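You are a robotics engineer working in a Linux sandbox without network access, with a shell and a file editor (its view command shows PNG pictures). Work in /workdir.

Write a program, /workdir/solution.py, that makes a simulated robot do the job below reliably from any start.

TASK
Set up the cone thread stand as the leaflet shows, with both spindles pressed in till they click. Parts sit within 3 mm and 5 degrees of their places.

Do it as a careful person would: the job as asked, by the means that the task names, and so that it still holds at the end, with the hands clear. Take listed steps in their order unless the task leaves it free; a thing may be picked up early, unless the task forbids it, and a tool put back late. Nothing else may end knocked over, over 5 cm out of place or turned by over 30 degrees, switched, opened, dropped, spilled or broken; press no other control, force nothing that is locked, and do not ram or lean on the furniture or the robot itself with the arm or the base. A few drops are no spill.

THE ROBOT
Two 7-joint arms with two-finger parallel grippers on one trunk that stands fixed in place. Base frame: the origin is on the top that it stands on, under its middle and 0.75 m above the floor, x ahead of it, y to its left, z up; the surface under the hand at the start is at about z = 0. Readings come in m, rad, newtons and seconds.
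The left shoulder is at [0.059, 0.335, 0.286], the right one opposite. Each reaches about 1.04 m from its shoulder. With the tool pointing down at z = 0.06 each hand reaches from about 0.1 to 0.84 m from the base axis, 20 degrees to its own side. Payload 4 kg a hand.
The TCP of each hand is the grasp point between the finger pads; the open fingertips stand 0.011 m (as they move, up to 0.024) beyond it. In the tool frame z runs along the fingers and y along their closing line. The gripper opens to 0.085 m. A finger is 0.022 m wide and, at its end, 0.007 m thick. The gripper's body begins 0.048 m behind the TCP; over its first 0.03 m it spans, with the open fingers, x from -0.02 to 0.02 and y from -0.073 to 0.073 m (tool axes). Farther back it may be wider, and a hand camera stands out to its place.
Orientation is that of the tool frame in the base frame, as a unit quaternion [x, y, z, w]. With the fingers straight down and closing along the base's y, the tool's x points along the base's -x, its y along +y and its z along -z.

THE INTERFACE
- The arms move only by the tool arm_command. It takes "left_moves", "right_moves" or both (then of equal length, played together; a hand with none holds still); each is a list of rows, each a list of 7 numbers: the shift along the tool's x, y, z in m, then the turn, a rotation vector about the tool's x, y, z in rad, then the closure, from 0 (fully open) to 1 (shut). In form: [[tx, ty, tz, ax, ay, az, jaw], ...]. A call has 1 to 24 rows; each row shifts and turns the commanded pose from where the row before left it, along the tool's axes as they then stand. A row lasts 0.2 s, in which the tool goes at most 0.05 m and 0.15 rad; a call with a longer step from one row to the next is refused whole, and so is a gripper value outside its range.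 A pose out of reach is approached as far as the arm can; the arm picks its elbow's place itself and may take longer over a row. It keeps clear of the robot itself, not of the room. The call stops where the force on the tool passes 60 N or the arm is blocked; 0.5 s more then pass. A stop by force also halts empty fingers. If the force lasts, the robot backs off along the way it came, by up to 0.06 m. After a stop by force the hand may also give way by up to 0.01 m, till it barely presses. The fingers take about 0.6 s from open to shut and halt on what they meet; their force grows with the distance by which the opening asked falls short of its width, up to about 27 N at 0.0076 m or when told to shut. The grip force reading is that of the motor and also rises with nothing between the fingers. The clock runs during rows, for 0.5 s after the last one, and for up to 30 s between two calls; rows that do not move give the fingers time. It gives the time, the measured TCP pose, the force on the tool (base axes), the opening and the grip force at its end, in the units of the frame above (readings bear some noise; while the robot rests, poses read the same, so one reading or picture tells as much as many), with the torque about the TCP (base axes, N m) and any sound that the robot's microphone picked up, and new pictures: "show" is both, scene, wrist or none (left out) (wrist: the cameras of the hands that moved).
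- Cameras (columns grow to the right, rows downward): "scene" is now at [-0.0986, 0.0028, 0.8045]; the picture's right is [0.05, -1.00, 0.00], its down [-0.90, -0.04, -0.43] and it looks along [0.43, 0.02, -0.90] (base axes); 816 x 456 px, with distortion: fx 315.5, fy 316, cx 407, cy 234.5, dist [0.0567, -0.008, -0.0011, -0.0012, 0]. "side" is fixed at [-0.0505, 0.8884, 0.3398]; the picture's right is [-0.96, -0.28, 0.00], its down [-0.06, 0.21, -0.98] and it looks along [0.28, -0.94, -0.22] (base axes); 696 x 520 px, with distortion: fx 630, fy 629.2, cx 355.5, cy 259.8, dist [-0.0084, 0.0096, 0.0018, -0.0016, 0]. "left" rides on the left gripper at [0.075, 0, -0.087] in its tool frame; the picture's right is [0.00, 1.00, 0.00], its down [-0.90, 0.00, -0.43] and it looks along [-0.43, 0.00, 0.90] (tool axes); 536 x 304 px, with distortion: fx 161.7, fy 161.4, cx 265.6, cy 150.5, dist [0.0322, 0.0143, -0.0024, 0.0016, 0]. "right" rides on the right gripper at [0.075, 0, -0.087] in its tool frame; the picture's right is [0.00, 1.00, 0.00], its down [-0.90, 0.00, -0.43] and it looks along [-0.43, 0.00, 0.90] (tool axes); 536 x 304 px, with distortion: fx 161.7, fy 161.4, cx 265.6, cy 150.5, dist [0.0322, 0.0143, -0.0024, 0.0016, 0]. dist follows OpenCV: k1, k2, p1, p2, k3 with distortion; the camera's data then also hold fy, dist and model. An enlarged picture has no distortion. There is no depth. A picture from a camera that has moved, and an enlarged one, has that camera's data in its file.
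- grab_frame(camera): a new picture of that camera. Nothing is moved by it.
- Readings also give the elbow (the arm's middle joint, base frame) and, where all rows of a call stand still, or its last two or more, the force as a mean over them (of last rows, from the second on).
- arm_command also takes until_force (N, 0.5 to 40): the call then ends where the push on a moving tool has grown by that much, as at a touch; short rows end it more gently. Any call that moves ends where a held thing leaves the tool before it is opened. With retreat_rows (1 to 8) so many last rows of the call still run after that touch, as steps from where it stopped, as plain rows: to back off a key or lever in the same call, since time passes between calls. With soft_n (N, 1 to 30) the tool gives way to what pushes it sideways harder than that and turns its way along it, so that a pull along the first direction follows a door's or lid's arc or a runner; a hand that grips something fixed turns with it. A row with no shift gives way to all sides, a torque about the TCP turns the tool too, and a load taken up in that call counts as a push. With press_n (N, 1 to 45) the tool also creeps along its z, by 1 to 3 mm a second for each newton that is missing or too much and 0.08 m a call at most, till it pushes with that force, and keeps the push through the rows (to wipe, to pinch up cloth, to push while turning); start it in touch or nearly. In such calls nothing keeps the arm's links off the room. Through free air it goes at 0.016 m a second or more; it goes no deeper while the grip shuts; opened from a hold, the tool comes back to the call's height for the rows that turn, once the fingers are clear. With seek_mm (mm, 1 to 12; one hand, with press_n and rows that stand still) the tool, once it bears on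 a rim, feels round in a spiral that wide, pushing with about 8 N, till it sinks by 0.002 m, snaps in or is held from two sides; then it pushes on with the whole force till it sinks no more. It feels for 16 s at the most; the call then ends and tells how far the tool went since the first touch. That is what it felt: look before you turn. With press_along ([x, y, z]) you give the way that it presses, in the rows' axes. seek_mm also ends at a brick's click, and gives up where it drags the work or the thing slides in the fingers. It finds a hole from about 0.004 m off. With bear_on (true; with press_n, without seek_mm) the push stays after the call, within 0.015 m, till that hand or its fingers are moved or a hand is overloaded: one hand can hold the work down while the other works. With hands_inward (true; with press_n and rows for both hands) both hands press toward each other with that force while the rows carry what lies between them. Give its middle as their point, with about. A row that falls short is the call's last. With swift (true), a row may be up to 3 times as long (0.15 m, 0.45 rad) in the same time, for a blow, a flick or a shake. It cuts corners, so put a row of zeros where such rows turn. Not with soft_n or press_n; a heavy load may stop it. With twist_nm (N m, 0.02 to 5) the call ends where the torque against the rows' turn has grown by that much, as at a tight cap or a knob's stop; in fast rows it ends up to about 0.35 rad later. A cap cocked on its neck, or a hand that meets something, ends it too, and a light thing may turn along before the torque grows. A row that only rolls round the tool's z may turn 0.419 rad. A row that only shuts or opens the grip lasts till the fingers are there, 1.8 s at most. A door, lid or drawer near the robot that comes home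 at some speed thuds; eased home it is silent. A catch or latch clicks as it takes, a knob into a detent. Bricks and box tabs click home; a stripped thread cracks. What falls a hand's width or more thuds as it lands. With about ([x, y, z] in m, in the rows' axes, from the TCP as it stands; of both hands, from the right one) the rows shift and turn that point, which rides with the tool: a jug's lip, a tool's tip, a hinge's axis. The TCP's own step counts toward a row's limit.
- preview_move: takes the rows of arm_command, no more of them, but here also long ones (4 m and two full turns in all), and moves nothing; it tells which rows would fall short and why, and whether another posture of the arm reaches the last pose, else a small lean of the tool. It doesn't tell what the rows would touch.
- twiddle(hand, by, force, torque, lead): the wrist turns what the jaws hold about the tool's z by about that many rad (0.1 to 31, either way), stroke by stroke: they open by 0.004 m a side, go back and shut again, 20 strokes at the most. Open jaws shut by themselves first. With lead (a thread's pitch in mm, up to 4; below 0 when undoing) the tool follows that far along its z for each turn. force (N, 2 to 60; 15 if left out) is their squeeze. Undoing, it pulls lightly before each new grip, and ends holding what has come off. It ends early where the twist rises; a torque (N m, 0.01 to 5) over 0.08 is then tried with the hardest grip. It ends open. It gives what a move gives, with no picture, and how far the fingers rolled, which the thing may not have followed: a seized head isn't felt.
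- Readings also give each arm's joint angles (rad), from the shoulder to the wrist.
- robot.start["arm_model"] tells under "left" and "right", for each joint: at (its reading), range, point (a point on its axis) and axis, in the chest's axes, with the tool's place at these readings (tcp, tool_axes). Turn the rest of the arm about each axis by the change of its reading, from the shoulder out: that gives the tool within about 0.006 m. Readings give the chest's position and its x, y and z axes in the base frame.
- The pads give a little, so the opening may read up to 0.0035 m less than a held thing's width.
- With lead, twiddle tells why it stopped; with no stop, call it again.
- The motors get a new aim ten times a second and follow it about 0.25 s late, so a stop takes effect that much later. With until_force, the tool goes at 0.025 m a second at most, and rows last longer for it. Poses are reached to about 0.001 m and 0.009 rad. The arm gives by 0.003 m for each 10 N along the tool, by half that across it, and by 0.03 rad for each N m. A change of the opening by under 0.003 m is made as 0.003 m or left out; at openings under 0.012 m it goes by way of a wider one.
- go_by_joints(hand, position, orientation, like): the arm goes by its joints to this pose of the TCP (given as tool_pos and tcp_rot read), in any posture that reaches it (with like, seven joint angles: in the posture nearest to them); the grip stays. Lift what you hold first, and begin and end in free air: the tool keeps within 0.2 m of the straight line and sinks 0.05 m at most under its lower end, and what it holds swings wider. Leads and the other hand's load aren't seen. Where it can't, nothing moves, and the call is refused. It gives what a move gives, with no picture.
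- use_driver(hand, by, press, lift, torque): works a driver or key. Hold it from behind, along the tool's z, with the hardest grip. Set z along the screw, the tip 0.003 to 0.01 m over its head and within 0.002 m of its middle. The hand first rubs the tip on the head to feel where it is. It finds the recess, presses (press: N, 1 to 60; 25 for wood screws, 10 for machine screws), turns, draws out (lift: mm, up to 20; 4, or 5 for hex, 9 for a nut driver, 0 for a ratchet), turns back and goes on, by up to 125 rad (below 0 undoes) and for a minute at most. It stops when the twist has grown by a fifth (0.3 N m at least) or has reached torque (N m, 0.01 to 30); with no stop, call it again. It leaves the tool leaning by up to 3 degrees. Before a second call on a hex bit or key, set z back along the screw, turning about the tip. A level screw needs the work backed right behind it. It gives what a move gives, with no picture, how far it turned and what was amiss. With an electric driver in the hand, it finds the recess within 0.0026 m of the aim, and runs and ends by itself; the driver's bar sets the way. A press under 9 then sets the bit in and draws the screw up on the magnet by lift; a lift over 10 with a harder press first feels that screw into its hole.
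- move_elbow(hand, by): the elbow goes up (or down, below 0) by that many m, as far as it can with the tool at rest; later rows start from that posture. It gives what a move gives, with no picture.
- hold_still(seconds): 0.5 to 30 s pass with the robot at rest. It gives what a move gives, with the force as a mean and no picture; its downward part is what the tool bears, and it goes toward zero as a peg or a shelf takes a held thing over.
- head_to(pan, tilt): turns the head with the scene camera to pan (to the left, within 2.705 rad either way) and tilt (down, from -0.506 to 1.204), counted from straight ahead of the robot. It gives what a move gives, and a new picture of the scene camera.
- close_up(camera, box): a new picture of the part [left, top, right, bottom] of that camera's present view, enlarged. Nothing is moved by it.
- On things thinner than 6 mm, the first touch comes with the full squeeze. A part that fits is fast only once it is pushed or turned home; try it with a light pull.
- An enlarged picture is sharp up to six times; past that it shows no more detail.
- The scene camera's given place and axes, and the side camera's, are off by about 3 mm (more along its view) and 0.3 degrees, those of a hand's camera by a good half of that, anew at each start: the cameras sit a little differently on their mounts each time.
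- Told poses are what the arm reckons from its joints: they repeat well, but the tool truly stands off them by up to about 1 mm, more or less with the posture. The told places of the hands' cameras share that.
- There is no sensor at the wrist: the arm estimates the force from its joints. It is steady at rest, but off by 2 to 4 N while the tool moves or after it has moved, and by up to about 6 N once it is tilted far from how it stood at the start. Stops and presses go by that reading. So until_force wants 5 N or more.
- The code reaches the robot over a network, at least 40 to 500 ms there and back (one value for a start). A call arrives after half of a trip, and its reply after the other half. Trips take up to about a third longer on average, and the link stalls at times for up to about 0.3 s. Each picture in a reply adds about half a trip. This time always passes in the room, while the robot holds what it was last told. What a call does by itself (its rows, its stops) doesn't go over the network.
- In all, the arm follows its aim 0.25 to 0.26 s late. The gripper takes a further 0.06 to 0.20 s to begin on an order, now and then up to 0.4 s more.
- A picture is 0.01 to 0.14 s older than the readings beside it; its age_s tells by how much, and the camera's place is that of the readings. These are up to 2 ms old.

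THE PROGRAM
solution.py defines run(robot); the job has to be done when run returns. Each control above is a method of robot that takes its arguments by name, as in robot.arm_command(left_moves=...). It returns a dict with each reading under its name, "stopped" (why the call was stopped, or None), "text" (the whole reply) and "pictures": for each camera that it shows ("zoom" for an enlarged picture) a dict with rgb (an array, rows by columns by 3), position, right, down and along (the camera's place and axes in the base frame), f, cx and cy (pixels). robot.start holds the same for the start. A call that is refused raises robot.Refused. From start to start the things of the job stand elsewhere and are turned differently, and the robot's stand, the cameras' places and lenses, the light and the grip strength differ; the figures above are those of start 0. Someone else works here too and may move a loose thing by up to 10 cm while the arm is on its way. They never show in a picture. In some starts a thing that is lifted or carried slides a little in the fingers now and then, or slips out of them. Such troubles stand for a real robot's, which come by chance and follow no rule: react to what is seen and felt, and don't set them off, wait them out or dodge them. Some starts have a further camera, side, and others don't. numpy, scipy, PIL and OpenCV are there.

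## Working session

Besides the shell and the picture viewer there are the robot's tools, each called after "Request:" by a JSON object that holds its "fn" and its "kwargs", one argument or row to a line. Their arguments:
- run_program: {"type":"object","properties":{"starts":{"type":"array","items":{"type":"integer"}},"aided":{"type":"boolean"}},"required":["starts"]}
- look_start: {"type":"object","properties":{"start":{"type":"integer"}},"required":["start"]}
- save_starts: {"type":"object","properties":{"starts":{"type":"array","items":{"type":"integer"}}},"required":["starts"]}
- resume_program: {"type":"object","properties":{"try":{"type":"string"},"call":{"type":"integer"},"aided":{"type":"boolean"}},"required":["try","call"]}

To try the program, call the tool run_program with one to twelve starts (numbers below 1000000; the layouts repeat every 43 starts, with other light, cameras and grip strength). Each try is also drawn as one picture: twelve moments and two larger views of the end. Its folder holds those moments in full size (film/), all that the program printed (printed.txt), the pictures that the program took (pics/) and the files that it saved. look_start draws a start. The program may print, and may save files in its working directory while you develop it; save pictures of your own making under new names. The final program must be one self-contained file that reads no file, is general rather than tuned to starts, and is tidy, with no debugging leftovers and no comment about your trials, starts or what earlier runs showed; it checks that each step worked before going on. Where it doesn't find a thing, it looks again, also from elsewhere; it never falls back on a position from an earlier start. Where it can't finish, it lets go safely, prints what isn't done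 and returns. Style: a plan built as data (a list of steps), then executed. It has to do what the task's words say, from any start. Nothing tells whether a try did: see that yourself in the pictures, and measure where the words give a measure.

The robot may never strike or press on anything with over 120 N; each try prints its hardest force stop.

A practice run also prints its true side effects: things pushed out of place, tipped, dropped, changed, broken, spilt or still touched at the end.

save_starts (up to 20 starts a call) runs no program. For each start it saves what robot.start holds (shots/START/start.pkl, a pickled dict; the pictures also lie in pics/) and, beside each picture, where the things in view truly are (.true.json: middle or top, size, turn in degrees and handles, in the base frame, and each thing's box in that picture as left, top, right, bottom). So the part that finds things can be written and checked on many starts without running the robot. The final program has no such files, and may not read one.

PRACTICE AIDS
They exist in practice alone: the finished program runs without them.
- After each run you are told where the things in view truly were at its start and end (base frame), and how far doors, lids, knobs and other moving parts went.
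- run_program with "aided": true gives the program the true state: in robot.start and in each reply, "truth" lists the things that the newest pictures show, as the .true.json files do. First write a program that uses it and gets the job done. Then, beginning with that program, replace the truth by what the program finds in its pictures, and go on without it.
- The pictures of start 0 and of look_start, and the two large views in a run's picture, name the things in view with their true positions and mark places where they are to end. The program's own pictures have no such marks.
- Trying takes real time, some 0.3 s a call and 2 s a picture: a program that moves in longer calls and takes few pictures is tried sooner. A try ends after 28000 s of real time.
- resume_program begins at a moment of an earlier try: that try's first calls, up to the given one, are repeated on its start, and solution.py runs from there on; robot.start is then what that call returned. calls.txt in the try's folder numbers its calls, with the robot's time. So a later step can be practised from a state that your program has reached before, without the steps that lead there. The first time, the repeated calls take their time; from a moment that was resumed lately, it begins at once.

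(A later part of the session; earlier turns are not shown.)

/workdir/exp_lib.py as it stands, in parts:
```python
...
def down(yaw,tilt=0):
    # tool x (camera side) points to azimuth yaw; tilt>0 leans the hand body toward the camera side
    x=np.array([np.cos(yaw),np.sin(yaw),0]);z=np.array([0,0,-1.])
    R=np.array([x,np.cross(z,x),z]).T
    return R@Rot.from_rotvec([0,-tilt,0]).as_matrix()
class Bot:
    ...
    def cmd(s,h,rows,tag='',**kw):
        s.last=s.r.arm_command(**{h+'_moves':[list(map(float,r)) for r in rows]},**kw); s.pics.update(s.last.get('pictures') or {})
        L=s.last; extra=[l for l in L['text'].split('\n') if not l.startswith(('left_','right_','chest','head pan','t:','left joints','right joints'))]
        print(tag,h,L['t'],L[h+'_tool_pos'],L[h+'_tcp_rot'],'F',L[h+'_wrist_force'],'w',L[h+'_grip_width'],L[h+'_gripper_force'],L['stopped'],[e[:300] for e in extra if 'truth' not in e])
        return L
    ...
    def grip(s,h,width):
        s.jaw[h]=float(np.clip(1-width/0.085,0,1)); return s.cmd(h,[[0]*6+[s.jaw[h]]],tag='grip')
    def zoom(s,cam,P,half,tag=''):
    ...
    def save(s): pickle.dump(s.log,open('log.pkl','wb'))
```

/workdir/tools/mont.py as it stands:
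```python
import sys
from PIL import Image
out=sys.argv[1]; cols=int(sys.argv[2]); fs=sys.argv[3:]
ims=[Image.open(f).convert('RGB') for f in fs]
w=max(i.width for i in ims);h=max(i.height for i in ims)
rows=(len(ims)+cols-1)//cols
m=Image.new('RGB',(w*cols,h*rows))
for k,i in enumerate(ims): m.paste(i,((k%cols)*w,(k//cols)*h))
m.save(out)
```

Request:
{"fn": "run_program", "kwargs": {
  "starts": [0]
}}

```text
start 0: the program ran to its end; ended at 54 s after 42 calls; force stops 0; side effects: none; picture: runs/005_start0/film.png
truly, at the start (base frame, m): thread stand base middle [0.286, 0.059, 0.017], turned -107.0 degrees; cone holder middle [0.176, 0.29, 0.027], turned 155.0 degrees; thread cone middle [0.069, -0.235, 0.043], turned 147.0 degrees; cone holder middle [0.288, 0.242, 0.027], turned -79.0 degrees; thread cone middle [0.254, -0.159, 0.051], turned -34.0 degrees; guide mast middle [0.315, -0.195, 0.121], turned -90.0 degrees; spindle middle [0.31, 0.335, 0.051], turned -90.0 degrees; spindle middle [0.31, 0.285, 0.051], turned -90.0 degrees; thread stand leaflet middle [0.533, 0.166, 0.133], turned -89.0 degrees; thread cone board middle [0.255, -0.195, 0.017], turned -90.0 degrees; spindle board middle [0.255, 0.285, 0.012], turned -90.0 degrees
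truly, at the end (base frame, m): thread stand base middle [0.286, 0.059, 0.017], turned -107.0 degrees; cone holder middle [0.176, 0.29, 0.027], turned 155.0 degrees; thread cone middle [0.069, -0.235, 0.043], turned 147.0 degrees; cone holder middle [0.288, 0.242, 0.027], turned -79.0 degrees; thread cone middle [0.254, -0.159, 0.051], turned -34.0 degrees; guide mast middle [0.315, -0.195, 0.121], turned -90.0 degrees; spindle middle [0.31, 0.335, 0.051], turned -90.0 degrees; spindle middle [0.303, 0.115, 0.05], turned -90.0 degrees; spindle board middle [0.255, 0.285, 0.012], turned -90.0 degrees; thread stand leaflet middle [0.533, 0.166, 0.133], turned -89.0 degrees; thread cone board middle [0.255, -0.195, 0.017], turned -90.0 degrees; doll quilt middle [0.384, 0.514, 0.021], its own corners [[0.357, 0.55, 0.001], [0.293, 0.418, 0.013], [0.444, 0.426, 0.001], [0.398, 0.603, 0.005]], 28% lying open
0.705, -0.001, -0.001] F [0.1, -0.2, -0.1] w 0.008 26.7 None []
zoom 12 hover left [223. 116. 310. 165.] 998.2
zoom 13 hover scene [351. 212. 396. 237.] 4989.8
zoom 14 hover side [212. 282. 327. 368.] 3787.7
down left 38.1 [0.3031, 0.115, 0.0941] [0.709, 0.705, -0.001, -0.001] F [-0.5, 0.3, 0.0] w 0.008 27.1 stopped in row 7 (left hand): the force on the tool changed by as much as was asked; the commanded pose now lies on the row's line, as far along as the tool got ['heard: snap', "stopped in row 7 (left hand): the force on the tool changed by as much as was asked; the commanded pose now lies on the row's line, as far along as the tool got"]
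seek left 45.0 [0.3034, 0.1153, 0.0939] [0.709, 0.705, -0.009, 0.001] F [-1.7, 0.4, 1.1] w 0.008 26.9 stopped in row 5 (left hand): it sank and bears again, or is held from two sides; the commanded pose is now the measured one ['the left tool went since the first touch: [0.0003, 0.0005, -0.0001]', 'stopped in row 5 (left hand): it sank and bears again, or is held from two sides; the commanded pose is now the measured one']
zoom 15 in left [218. 120. 315. 175.] 896.5
zoom 16 in side [212. 282. 327. 368.] 3787.7
grip left 46.6 [0.3034, 0.1153, 0.0939] [0.709, 0.705, -0.009, 0.001] F [-0.3, -0.4, 0.8] w 0.0296 0.1 None []
 left 47.6 [0.3028, 0.1148, 0.1438] [0.709, 0.705, -0.009, 0.002] F [-0.2, -0.4, -0.3] w 0.0296 0.0 None []
grip left 48.8 [0.3028, 0.115, 0.1438] [0.709, 0.705, -0.009, 0.001] F [-0.3, -0.1, -0.6] w 0.0 22.0 None []
down left 51.0 [0.3037, 0.1148, 0.1161] [0.709, 0.705, -0.009, 0.001] F [-1.0, 0.1, 0.9] w 0.0 16.9 stopped in row 9 (left hand): the force on the tool changed by as much as was asked; the commanded pose now lies on the row's line, as far along as the tool got ["stopped in row 9 (left hand): the force on the tool changed by as much as was asked; the commanded pose now lies on the row's line, as far along as the tool got"]
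press left 53.3 [0.3038, 0.1142, 0.1161] [0.709, 0.705, -0.009, 0.001] F [-1.0, 0.2, 1.5] w 0.0 16.5 stopped in row 9 (left hand): the force on the tool changed by as much as was asked; the commanded pose now lies on the row's line, as far along as the tool got ["stopped in row 9 (left hand): the force on the tool changed by as much as was asked; the commanded pose now lies on the row's line, as far along as the tool got"]
 left 54.3 [0.3028, 0.1153, 0.1659] [0.709, 0.705, -0.009, 0.002] F [-0.8, -0.6, 0.3] w 0.0 21.8 None []
zoom 17 done side [212. 282. 327. 368.] 3787.7
```

```bash
cd /workdir; ls runs/005_start0; P=runs/005_start0/pics; python3 tools/mont.py /tmp/m1.png 3 $(ls $P/*zoom.png | head -13); python3 tools/mont.py /tmp/m2.png 2 $(ls $P/*zoom.png | tail -5 | sed -n '1p;2p;4p;5p'); head -32 runs/005_start0/printed.txt | cut -c1-160
```

```text
calls.txt
film
film.png
log.pkl
pics
printed.txt
solution.py
 right 2.2 [0.3991, -0.3497, 0.3504] [0.0, 1.0, 0.0, 0.001] F [0.6, 1.1, 0.2] w 0.0852 0.1 None []
 left 4.3 [0.2854, 0.0593, 0.1396] [0.001, 1.0, 0.0, 0.001] F [-0.9, -0.2, 0.9] w 0.0852 0.0 None []
zoom 0 base left [168.  79. 363. 190.] 448.3
zoom 1 boss left [226. 112. 304. 157.] 1101.9
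 left 7.4 [0.2866, 0.0582, 0.1407] [0.708, 0.707, -0.003, -0.001] F [0.1, 0.0, -0.2] w 0.0852 0.0 None []
zoom 2 base left [168.  78. 363. 189.] 448.3
zoom 3 boss left [227. 111. 305. 155.] 1113.0
 left 12.3 [0.2867, 0.0589, 0.1402] [-0.589, 0.808, 0.001, 0.001] F [-1.4, -0.7, -0.8] w 0.0852 0.0 None []
zoom 4 base left [168.  79. 364. 189.] 448.4
zoom 5 boss left [227. 112. 305. 156.] 1113.0
 left 15.0 [0.2861, 0.0586, 0.1994] [-0.001, 1.0, 0.0, 0.0] F [0.0, -0.9, -0.1] w 0.0852 0.0 None []
 left 16.8 [0.3, 0.2705, 0.1498] [-0.001, 1.0, -0.003, 0.0] F [0.0, -1.6, -0.1] w 0.0852 0.2 None []
zoom 6 holder left [201. 100. 288. 150.] 993.1
zoom 7 spindles left [221. 104. 374. 191.] 570.9
 left 19.9 [0.3, 0.2697, 0.15] [0.71, 0.705, 0.001, -0.001] F [-0.6, -0.2, 0.4] w 0.0852 0.1 None []
zoom 8 holder left [217. 129. 298. 175.] 1071.9
zoom 9 spindles left [189.  58. 360. 155.] 512.2
 left 23.0 [0.3004, 0.27, 0.1596] [-0.002, 1.0, -0.001, 0.001] F [-0.7, -0.1, -0.8] w 0.0852 0.0 None []
grip left 24.6 [0.3006, 0.2703, 0.1598] [-0.003, 1.0, 0.001, 0.0] F [-0.7, -0.2, -1.0] w 0.0299 0.1 None []
 left 27.6 [0.3101, 0.2847, 0.1394] [0.71, 0.705, -0.001, -0.001] F [-0.2, -0.2, 0.1] w 0.0299 0.0 None []
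 left 28.8 [0.3093, 0.2841, 0.0947] [0.709, 0.705, -0.001, -0.001] F [-0.9, -0.6, 0.1] w 0.0299 0.1 None []
 left 29.5 [0.3104, 0.2856, 0.095] [0.709, 0.705, -0.001, -0.001] F [-1.0, -0.5, 0.3] w 0.0299 0.1 None []
zoom 10 pre left [159. 114. 372. 235.] 410.5
grip left 30.8 [0.3104, 0.2855, 0.0949] [0.709, 0.705, -0.001, -0.001] F [-1.0, -0.5, 0.2] w 0.008 26.6 None []
 left 31.9 [0.31, 0.286, 0.1409] [0.709, 0.705, -0.001, -0.001] F [-0.5, -0.7, -0.1] w 0.008 26.7 None []
zoom 11 held left [163. 113. 368. 229.] 428.0
 left 34.3 [0.3041, 0.1159, 0.1192] [0.709, 0.705, -0.001, 0.0] F [-0.1, -0.9, -0.6] w 0.008 27.1 None []
 left 35.8 [0.3026, 0.1146, 0.1158] [0.709, 0.705, -0.001, -0.001] F [0.1, -0.2, -0.1] w 0.008 26.7 None []
zoom 12 hover left [223. 116. 310. 165.] 998.2
zoom 13 hover scene [351. 212. 396. 237.] 4989.8
zoom 14 hover side [212. 282. 327. 368.] 3787.7
down left 38.1 [0.3031, 0.115, 0.0941] [0.709, 0.705, -0.001, -0.001] F [-0.5, 0.3, 0.0] w 0.008 27.1 stopped in row 7 (left hand): the force on the tool change
```

View /tmp/m1.png

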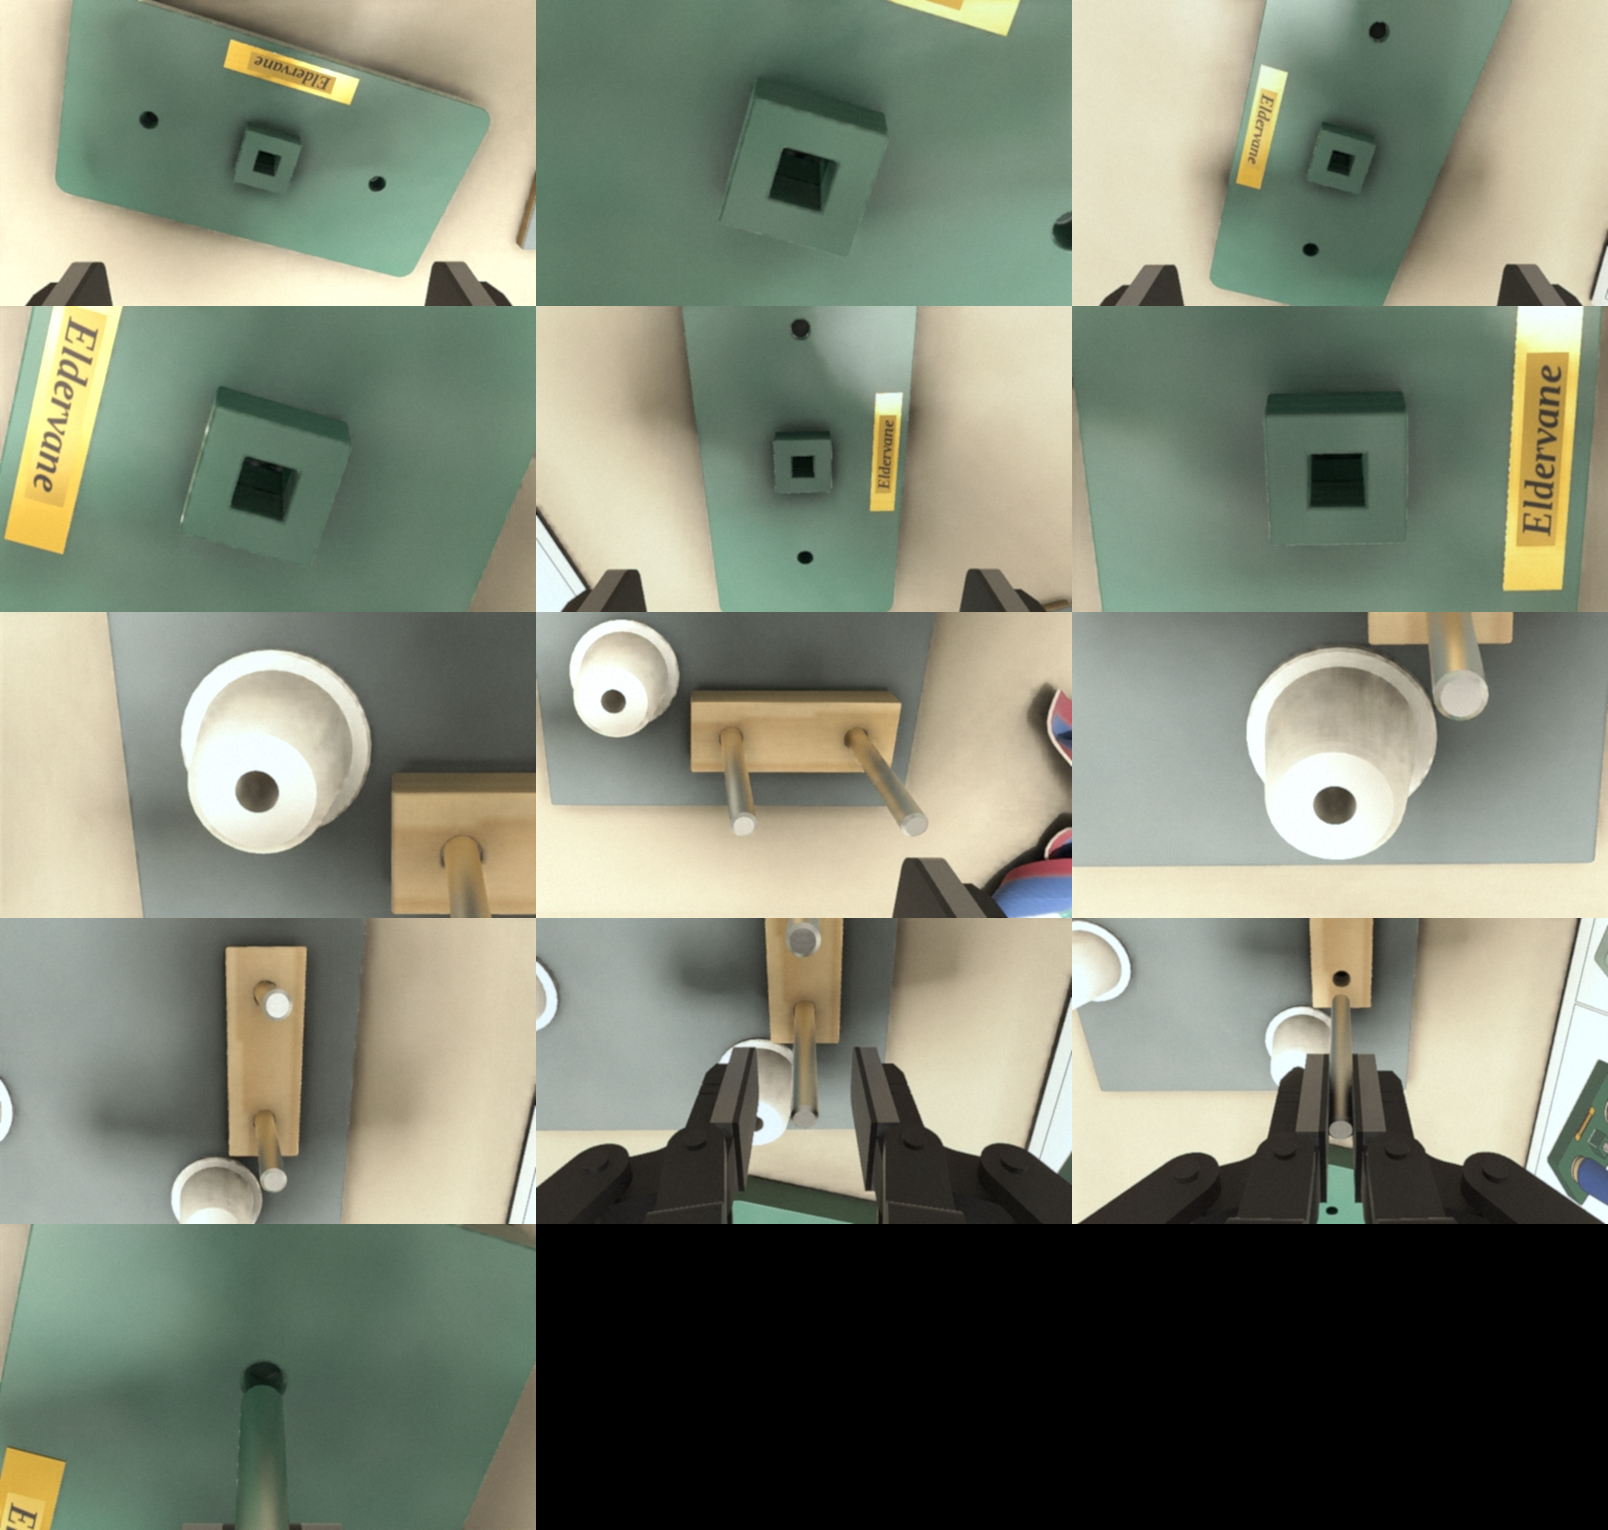

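View /tmp/m2.png

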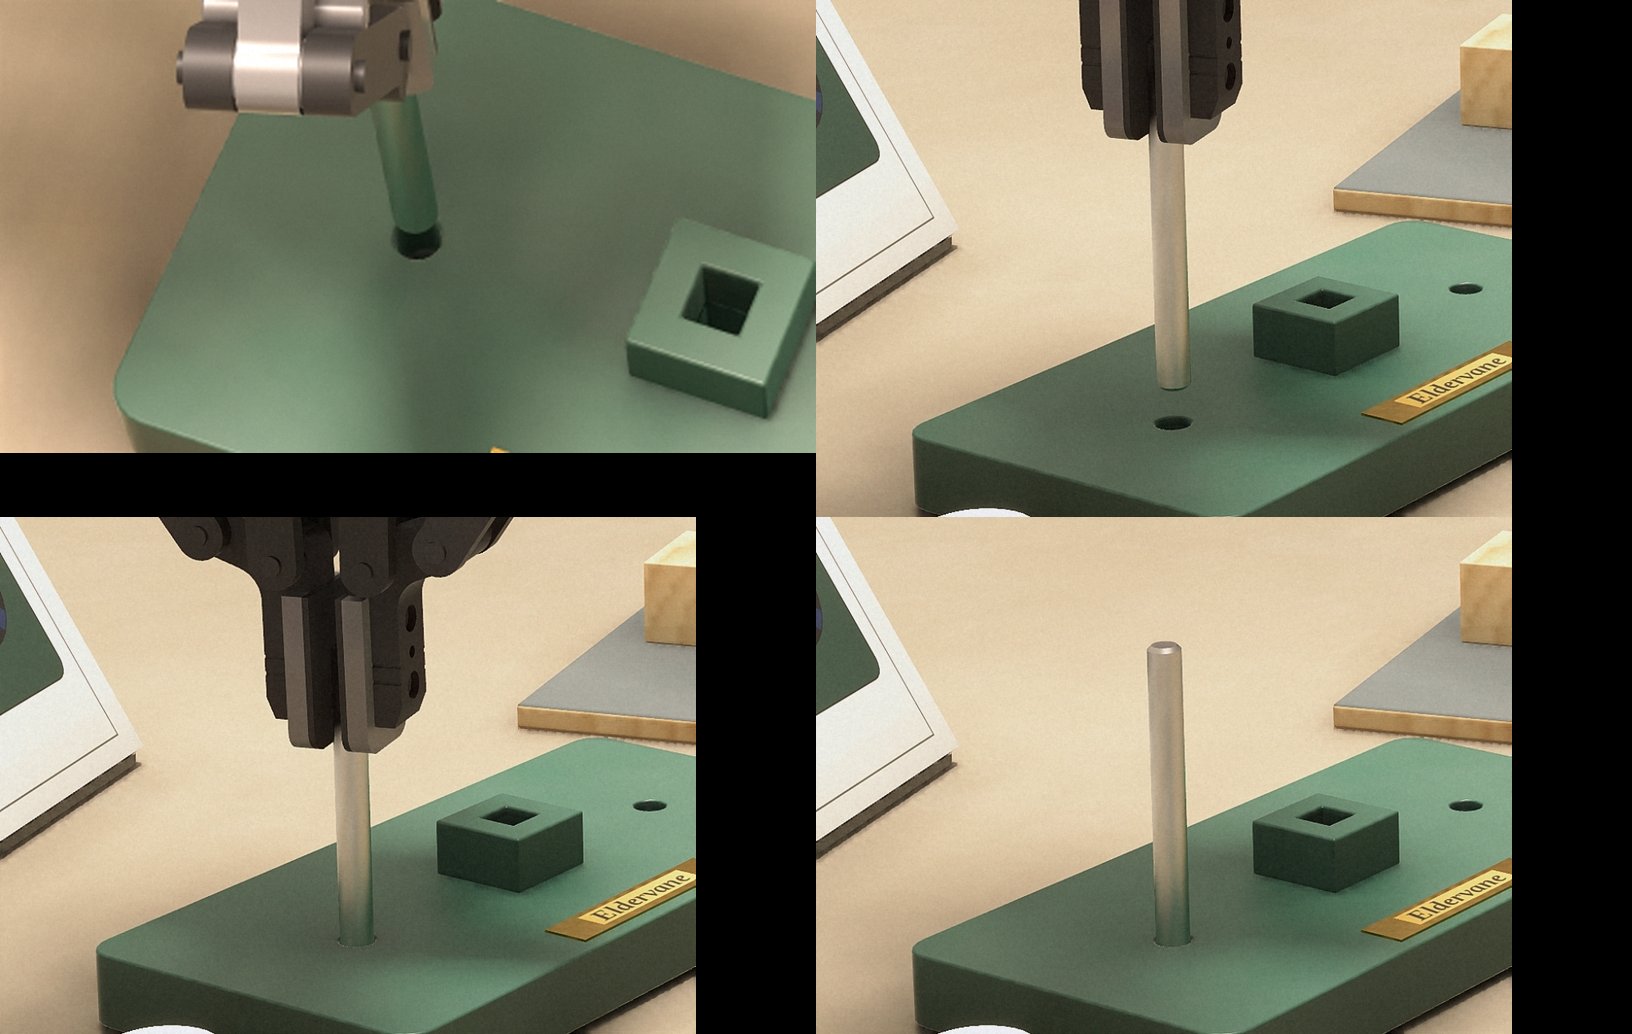

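```bash
cd /workdir; cat > exp2.py <<'E'
def run(robot):
    b=Bot(robot)
    for c in('left','right','scene','side'): b.pics.update(robot.grab_frame(camera=c)['pictures'])
    try: go(b,robot)
    finally: b.save()
def go(b,robot):
    L,Rr='left','right'
    b.last=robot.hold_still(seconds=0.5)
    base=np.array([0.286,0.059,0.02])
    a=np.radians(-107); ax=np.array([np.cos(a),np.sin(a),0])
    H=base-0.059*ax
    b.grip(L,0.06)
    b.go(L,[0.23,0.25,0.2],down(np.pi/2))
    b.go(L,[0.176,0.29,0.14],down(np.pi/2))
    b.last=b.cmd(L,[[0]*6+[b.jaw[L]]])
    b.go(L,[0.176,0.29,0.05],step=0.02)
    b.grip(L,0)
    b.go(L,[0.176,0.29,0.14],step=0.02)
    b.zoom(L,[0.176,0.29,0.12],0.035,'held holder');b.zoom('side',[0.176,0.29,0.12],0.045,'held holder')
    b.go(L,[0.2,0.33,0.3],down(-np.pi/2+np.pi,-1.3)); b.zoom('side',[0.2,0.35,0.3],0.045,'under holder')
    b.go(L,[H[0],H[1],0.145],down(np.pi/2))
    b.go(L,[H[0],H[1],0.14])
    b.zoom(L,[H[0],H[1],0.1],0.045,'hover');b.zoom('side',[H[0],H[1],0.1],0.045,'hover');b.zoom('scene',[H[0],H[1],0.08],0.06,'hover')
    b.cmd(L,[[0,0,0.004,0,0,0,1]]*21,until_force=6,tag='down')
    b.zoom('side',[H[0],H[1],0.05],0.06,'down')
    b.grip(L,0.06)
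    b.go(L,[H[0],H[1],0.2])
    b.zoom('side',[H[0],H[1],0.05],0.06,'done')
    b.go(L,[0.35,0.35,0.35])
    # cone
    C=np.array([0.254,-0.159,0.05])
    b.go(Rr,[0.24,-0.15,0.36],down(np.pi))
    b.zoom(Rr,[0.315,-0.195,0.23],0.05,'mast top')
    b.go(Rr,[0.24,-0.145,0.17],down(np.pi))
    b.zoom(Rr,C,0.055,'cone')
    b.go(Rr,[0.254,-0.159,0.13],down(np.pi,0.2))
    b.go(Rr,[0.254,-0.159,0.075],down(np.pi,0.2),step=0.02)
    b.grip(Rr,0)
    b.go(Rr,[0.254,-0.159,0.18],step=0.02)
    b.zoom(Rr,[0.254,-0.159,0.16],0.06,'held cone')
    b.go(Rr,[0.23,0.0,0.2])
    b.zoom('side',[0.23,0,0.18],0.06,'held cone')
    b.go(Rr,[0.25,0.1,0.3],down(np.pi)@Rot.from_rotvec([-1.4,0,0]).as_matrix()); b.zoom('side',[0.25,0.15,0.3],0.05,'under cone')
    b.go(Rr,[H[0],H[1],0.175],down(np.pi,0.2))
    b.go(Rr,[H[0],H[1],0.17])
    b.zoom(Rr,[H[0],H[1],0.1],0.06,'hover');b.zoom('side',[H[0],H[1],0.1],0.08,'hover')
    b.go(Rr,[H[0],H[1],0.08],step=0.004,until_force=6,tag='down')
    b.zoom('side',[H[0],H[1],0.06],0.06,'down')
    b.grip(Rr,0.085)
    b.go(Rr,[H[0],H[1],0.2])
    b.zoom('side',[H[0],H[1],0.06],0.06,'done')
    b.go(Rr,[0.25,0,0.32],down(np.pi))
    b.grip(Rr,0.04)
    b.go(Rr,[0.315,-0.195,0.29],down(np.pi/2))
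    b.zoom(Rr,[0.315,-0.195,0.2],0.08,'mast')
    b.go(Rr,[0.315,-0.195,0.215],step=0.02)
    b.cmd(Rr,[[0]*6+[b.jaw[Rr]]])
    b.zoom(Rr,[0.315,-0.195,0.15],0.08,'mast')
    b.grip(Rr,0)
    b.go(Rr,[0.315,-0.195,0.33],step=0.02)
    Rm=down(a+np.pi)
    b.go(Rr,[0.286,0.059,0.33],Rm)
    b.go(Rr,[0.286,0.059,0.26],Rm)
    b.go(Rr,[0.286,0.059,0.25],Rm)
    b.zoom(Rr,[0.286,0.059,0.04],0.04,'mast hover');b.zoom('scene',[0.286,0.059,0.04],0.04,'mast hover');b.zoom('side',[0.286,0.059,0.06],0.05,'mast hover')
    b.go(Rr,[0.286,0.059,0.19],step=0.004,until_force=6,tag='down')
    b.cmd(Rr,[[0,0,0,0,0,0,1]]*5,press_n=12,seek_mm=4,tag='seek')
    b.grip(Rr,0.04)
    b.go(Rr,[0.286,0.059,0.33])
    b.zoom('side',[0.286,0.059,0.12],0.14,'done')
E
cat exp_lib.py exp2.py > solution.py; sed -i "s/if 'truth' not in e\]/if 'truth' not in e and not e.startswith('stopped')]/; s/,L\['stopped'\],/,(L['stopped'] or '')[:70],/" exp_lib.py;  cat exp_lib.py exp2.py > solution.py
```

```text
(no output)
```

Request:
{"fn": "resume_program", "kwargs": {
  "try": "005_start0",
  "call": 42
}}

```text
start 0: the program ran to its end; ended at 137 s after 69 calls; force stops 0; side effects: none; picture: runs/006_start0/film.png
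truly, at the start (base frame, m): thread stand base middle [0.286, 0.059, 0.017], turned -107.0 degrees; cone holder middle [0.176, 0.29, 0.027], turned 155.0 degrees; thread cone middle [0.069, -0.235, 0.043], turned 147.0 degrees; cone holder middle [0.288, 0.242, 0.027], turned -79.0 degrees; thread cone middle [0.254, -0.159, 0.051], turned -34.0 degrees; guide mast middle [0.315, -0.195, 0.121], turned -90.0 degrees; spindle middle [0.31, 0.335, 0.051], turned -90.0 degrees; spindle middle [0.31, 0.285, 0.051], turned -90.0 degrees; thread stand leaflet middle [0.533, 0.166, 0.133], turned -89.0 degrees; thread cone board middle [0.255, -0.195, 0.017], turned -90.0 degrees; spindle board middle [0.255, 0.285, 0.012], turned -90.0 degrees
truly, at the end (base frame, m): thread stand base middle [0.286, 0.059, 0.017], turned -107.0 degrees; cone holder middle [0.176, 0.29, 0.027], turned 155.0 degrees; thread cone middle [0.069, -0.235, 0.043], turned 147.0 degrees; cone holder middle [0.288, 0.242, 0.027], turned -79.0 degrees; thread cone middle [0.236, -0.233, 0.051], turned -33.0 degrees; guide mast middle [0.316, -0.195, 0.121], turned -91.0 degrees; spindle middle [0.31, 0.335, 0.051], turned -90.0 degrees; spindle middle [0.303, 0.115, 0.05], turned -90.0 degrees; spindle board middle [0.255, 0.285, 0.012], turned -90.0 degrees; thread stand leaflet middle [0.533, 0.166, 0.133], turned -89.0 degrees; doll quilt middle [0.384, 0.514, 0.021], its own corners [[0.357, 0.55, 0.001], [0.293, 0.418, 0.013], [0.444, 0.426, 0.001], [0.398, 0.603, 0.005]], 28% lying open; thread cone board middle [0.255, -0.195, 0.017], turned -90.0 degrees
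[]
 right 96.3 [0.3033, 0.1159, 0.17] [-0.004, 0.995, -0.001, 0.101] F [-0.5, 2.2, 1.2] w 0.0 20.5  []
zoom 13 hover right [163.  80. 368. 197.] 425.1
zoom 14 hover side [191. 240. 346. 355.] 2830.1
down right 100.4 [0.3034, 0.1156, 0.1174] [-0.004, 0.995, -0.002, 0.101] F [-1.2, -0.8, 2.1] w 0.0 17.2 stopped in row 16 (right hand): the force on the tool changed by as mu []
zoom 15 down side [212. 282. 327. 368.] 3787.7
grip right 102.0 [0.3034, 0.1157, 0.1174] [-0.004, 0.995, -0.001, 0.1] F [0.6, 1.1, -1.4] w 0.0852 0.1  []
 right 103.2 [0.3029, 0.1148, 0.2002] [-0.004, 0.995, -0.001, 0.1] F [0.1, -0.2, 0.3] w 0.0852 0.0  []
zoom 16 done side [212. 282. 327. 368.] 3787.7
 right 104.8 [0.2488, 0.0006, 0.3199] [0.002, 1.0, 0.0, 0.004] F [0.1, 1.3, 1.1] w 0.0852 0.0  []
grip right 106.2 [0.2488, 0.0005, 0.3195] [0.003, 1.0, 0.0, 0.0] F [-0.1, -0.8, 1.5] w 0.0396 0.0  []
 right 109.1 [0.3159, -0.1944, 0.2895] [0.706, 0.708, 0.0, 0.001] F [-0.3, -0.7, 0.2] w 0.0396 0.0  []
zoom 17 mast right [146.  76. 384. 211.] 368.6
 right 110.5 [0.3149, -0.1955, 0.2148] [0.705, 0.709, -0.001, 0.002] F [1.1, 0.6, 0.0] w 0.0396 0.0  []
 right 111.3 [0.3148, -0.1954, 0.2151] [0.705, 0.709, 0.0, 0.002] F [1.3, 0.3, 0.5] w 0.0396 0.0  []
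zoom 18 mast right [131.  75. 400. 228.] 325.6
grip right 112.5 [0.3149, -0.1954, 0.2152] [0.705, 0.709, 0.0, 0.002] F [1.3, 0.3, 0.5] w 0.01 27.2  []
 right 113.9 [0.3156, -0.1954, 0.3012] [0.705, 0.709, 0.003, 0.002] F [-0.9, -0.5, -0.2] w 0.0 21.8 stopped in row 5 (right hand): the held thing left the tool; the comma []
 right 116.0 [0.2852, 0.059, 0.3296] [0.803, 0.596, -0.003, 0.001] F [-1.8, 1.5, -0.2] w 0.0 21.9  []
 right 117.0 [0.2865, 0.0598, 0.2601] [0.803, 0.595, 0.002, 0.001] F [-0.7, -0.5, 2.1] w 0.0 21.9  []
 right 117.7 [0.2865, 0.0583, 0.2497] [0.806, 0.592, -0.001, -0.001] F [-0.6, 0.7, 0.8] w 0.0 22.3  []
zoom 19 mast hover right [228.  96. 304. 139.] 1143.8
zoom 20 mast hover scene [366. 213. 419. 243.] 4774.6
zoom 21 mast hover side [250. 281. 341. 348.] 4818.4
down right 121.5 [0.2862, 0.0589, 0.1899] [0.806, 0.592, -0.001, -0.001] F [-1.7, 1.7, 1.6] w 0.0 21.4  []
seek right 134.1 [0.2864, 0.0595, 0.1101] [0.806, 0.592, -0.001, -0.001] F [-0.9, 0.2, 0.3] w 0.0 21.4  []
grip right 135.2 [0.2864, 0.0594, 0.11] [0.806, 0.592, -0.001, -0.001] F [-0.9, 0.1, 0.3] w 0.0399 0.1  []
 right 137.0 [0.2854, 0.0577, 0.3305] [0.806, 0.592, 0.0, -0.002] F [0.6, -0.6, -0.6] w 0.0399 0.0  []
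zoom 22 done side [166. 179. 424. 371.] 1693.9
```

```bash
cd /workdir; head -44 runs/006_start0/printed.txt | cut -c1-200; python3 tools/mont.py /tmp/m1.png 3 $(ls runs/006_start0/pics/*zoom.png | sed -n '9p;10p;18p;19p;2p;1p')
```

```text
grip left 57.1 [0.3027, 0.1154, 0.1654] [0.709, 0.705, -0.009, 0.001] F [-0.8, -0.6, 0.5] w 0.06 0.2  []
 left 58.5 [0.2306, 0.2498, 0.2005] [0.707, 0.708, 0.0, 0.004] F [-0.5, -1.4, -0.8] w 0.06 0.1  []
 left 60.5 [0.1946, 0.2757, 0.1611] [0.707, 0.707, -0.003, -0.006] F [0.2, 0.1, 0.0] w 0.06 0.0  ['left hand out of reach, approached as far as the arm can: row 3 (row 3: joint 4, 7 at its end (1 is a
 left 61.3 [0.1946, 0.2757, 0.161] [0.707, 0.707, -0.003, -0.005] F [0.2, 0.0, 0.0] w 0.06 0.1  []
 left 62.0 [0.1946, 0.2758, 0.161] [0.707, 0.707, -0.003, -0.005] F [0.2, 0.1, 0.0] w 0.06 0.1  ['left hand out of reach, approached as far as the arm can: row 1 (row 1: joint 4, 7 at its end (1 is at
grip left 63.4 [0.1946, 0.2757, 0.161] [0.707, 0.707, -0.003, -0.005] F [0.1, 0.0, 0.0] w 0.0 20.8  []
 left 64.1 [0.1946, 0.2757, 0.161] [0.707, 0.707, -0.003, -0.005] F [0.1, 0.1, 0.0] w 0.0 20.6  ['left hand out of reach, approached as far as the arm can: row 1 (row 1: joint 4, 7 at its end (1 is at
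zoom 0 held holder left [175. 110. 315. 190.] 619.4
zoom 1 held holder side [254. 290. 367. 374.] 3875.9
 left 66.4 [0.1985, 0.3172, 0.2656] [0.622, 0.623, 0.335, -0.336] F [0.1, 0.2, -0.2] w 0.0 19.9  ["left hand out of reach, approached as far as the arm can: row 8 (row 8: the arm would meet the robot'
zoom 2 under holder side [195. 116. 325. 213.] 3346.7
 left 68.8 [0.3036, 0.1146, 0.1458] [0.709, 0.705, -0.001, 0.0] F [-0.8, 0.2, 0.0] w 0.0 19.9  []
 left 69.6 [0.3025, 0.1154, 0.1394] [0.709, 0.705, 0.0, 0.0] F [-0.6, -0.7, 0.9] w 0.0 19.7  []
zoom 3 hover left [179. 115. 354. 214.] 500.5
zoom 4 hover side [225. 265. 312. 330.] 5007.5
zoom 5 hover scene [330. 191. 412. 237.] 3113.2
down left 72.0 [0.3035, 0.1158, 0.116] [0.709, 0.705, 0.0, 0.0] F [-0.4, 0.7, 0.7] w 0.0 20.0 stopped in row 8 (left hand): the force on the tool changed by as much []
zoom 6 down side [212. 289. 327. 375.] 3787.7
grip left 73.4 [0.3031, 0.1159, 0.116] [0.709, 0.705, 0.0, 0.0] F [-1.0, 0.8, 0.3] w 0.06 0.1  []
 left 74.6 [0.3033, 0.1151, 0.2004] [0.709, 0.705, -0.001, 0.001] F [0.2, 0.5, -0.4] w 0.06 0.0  []
zoom 7 done side [212. 289. 327. 375.] 3787.7
 left 76.4 [0.3359, 0.2845, 0.3078] [0.706, 0.708, -0.002, 0.003] F [-1.6, 0.0, -0.4] w 0.06 0.1  ['left hand out of reach, approached as far as the arm can: row 6 (row 6: joint 6, 7 at its end (1 is 
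 right 78.5 [0.2397, -0.15, 0.3595] [0.0, 1.0, -0.001, 0.002] F [-1.7, -1.0, -0.4] w 0.0852 0.1  []
zoom 8 mast top right [183. 145. 293. 207.] 792.0
 right 80.7 [0.2392, -0.145, 0.1701] [0.001, 1.0, -0.001, -0.003] F [-1.2, 0.4, 1.1] w 0.0852 0.1  []
zoom 9 cone right [186. 105. 325. 184.] 627.6
 right 81.8 [0.2546, -0.1583, 0.1305] [-0.003, 0.995, 0.001, 0.098] F [0.0, 0.6, -0.4] w 0.0852 0.0  []
 right 84.7 [0.2539, -0.1588, 0.0748] [0.002, 0.995, 0.001, 0.101] F [-0.7, 0.8, -1.1] w 0.0852 0.0  []
grip right 86.0 [0.2542, -0.1589, 0.0746] [0.002, 0.995, 0.001, 0.101] F [-1.4, 0.2, 0.1] w 0.0 19.9  []
 right 87.8 [0.2533, -0.1595, 0.1806] [0.002, 0.995, 0.001, 0.102] F [-1.7, 0.4, 0.6] w 0.0 20.4  []
zoom 10 held cone right [132.  97. 400. 249.] 327.8
 right 89.4 [0.2305, 0.0008, 0.199] [0.002, 0.995, -0.001, 0.101] F [1.2, -0.7, -0.3] w 0.0 19.6  []
zoom 11 held cone side [290. 190. 397. 270.] 4065.1
 right 92.5 [0.2499, 0.0984, 0.3012] [0.002, 0.763, 0.647, 0.001] F [1.0, -1.7, -2.5] w 0.0 19.9  []
zoom 12 under cone side [238. 113. 345. 194.] 4004.0
 right 95.6 [0.3035, 0.1159, 0.1741] [-0.004, 0.995, -0.003, 0.099] F [-0.4, 2.4, 1.5] w 0.0 20.6  []
 right 96.3 [0.3033, 0.1159, 0.17] [-0.004, 0.995, -0.001, 0.101] F [-0.5, 2.2, 1.2] w 0.0 20.5  []
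zoom 13 hover right [163.  80. 368. 197.] 425.1
zoom 14 hover side [191. 240. 346. 355.] 2830.1
down right 100.4 [0.3034, 0.1156, 0.1174] [-0.004, 0.995, -0.002, 0.101] F [-1.2, -0.8, 2.1] w 0.0 17.2 stopped in row 16 (right hand): the force on the tool changed by as mu []
zoom 15 down side [212. 282. 327. 368.] 3787.7
grip right 102.0 [0.3034, 0.1157, 0.1174] [-0.004, 0.995, -0.001, 0.1] F [0.6, 1.1, -1.4] w 0.0852 0.1  []
 right 103.2 [0.3029, 0.1148, 0.2002] [-0.004, 0.995, -0.001, 0.1] F [0.1, -0.2, 0.3] w 0.0852 0.0  []
zoom 16 done side [212. 282. 327. 368.] 3787.7
```

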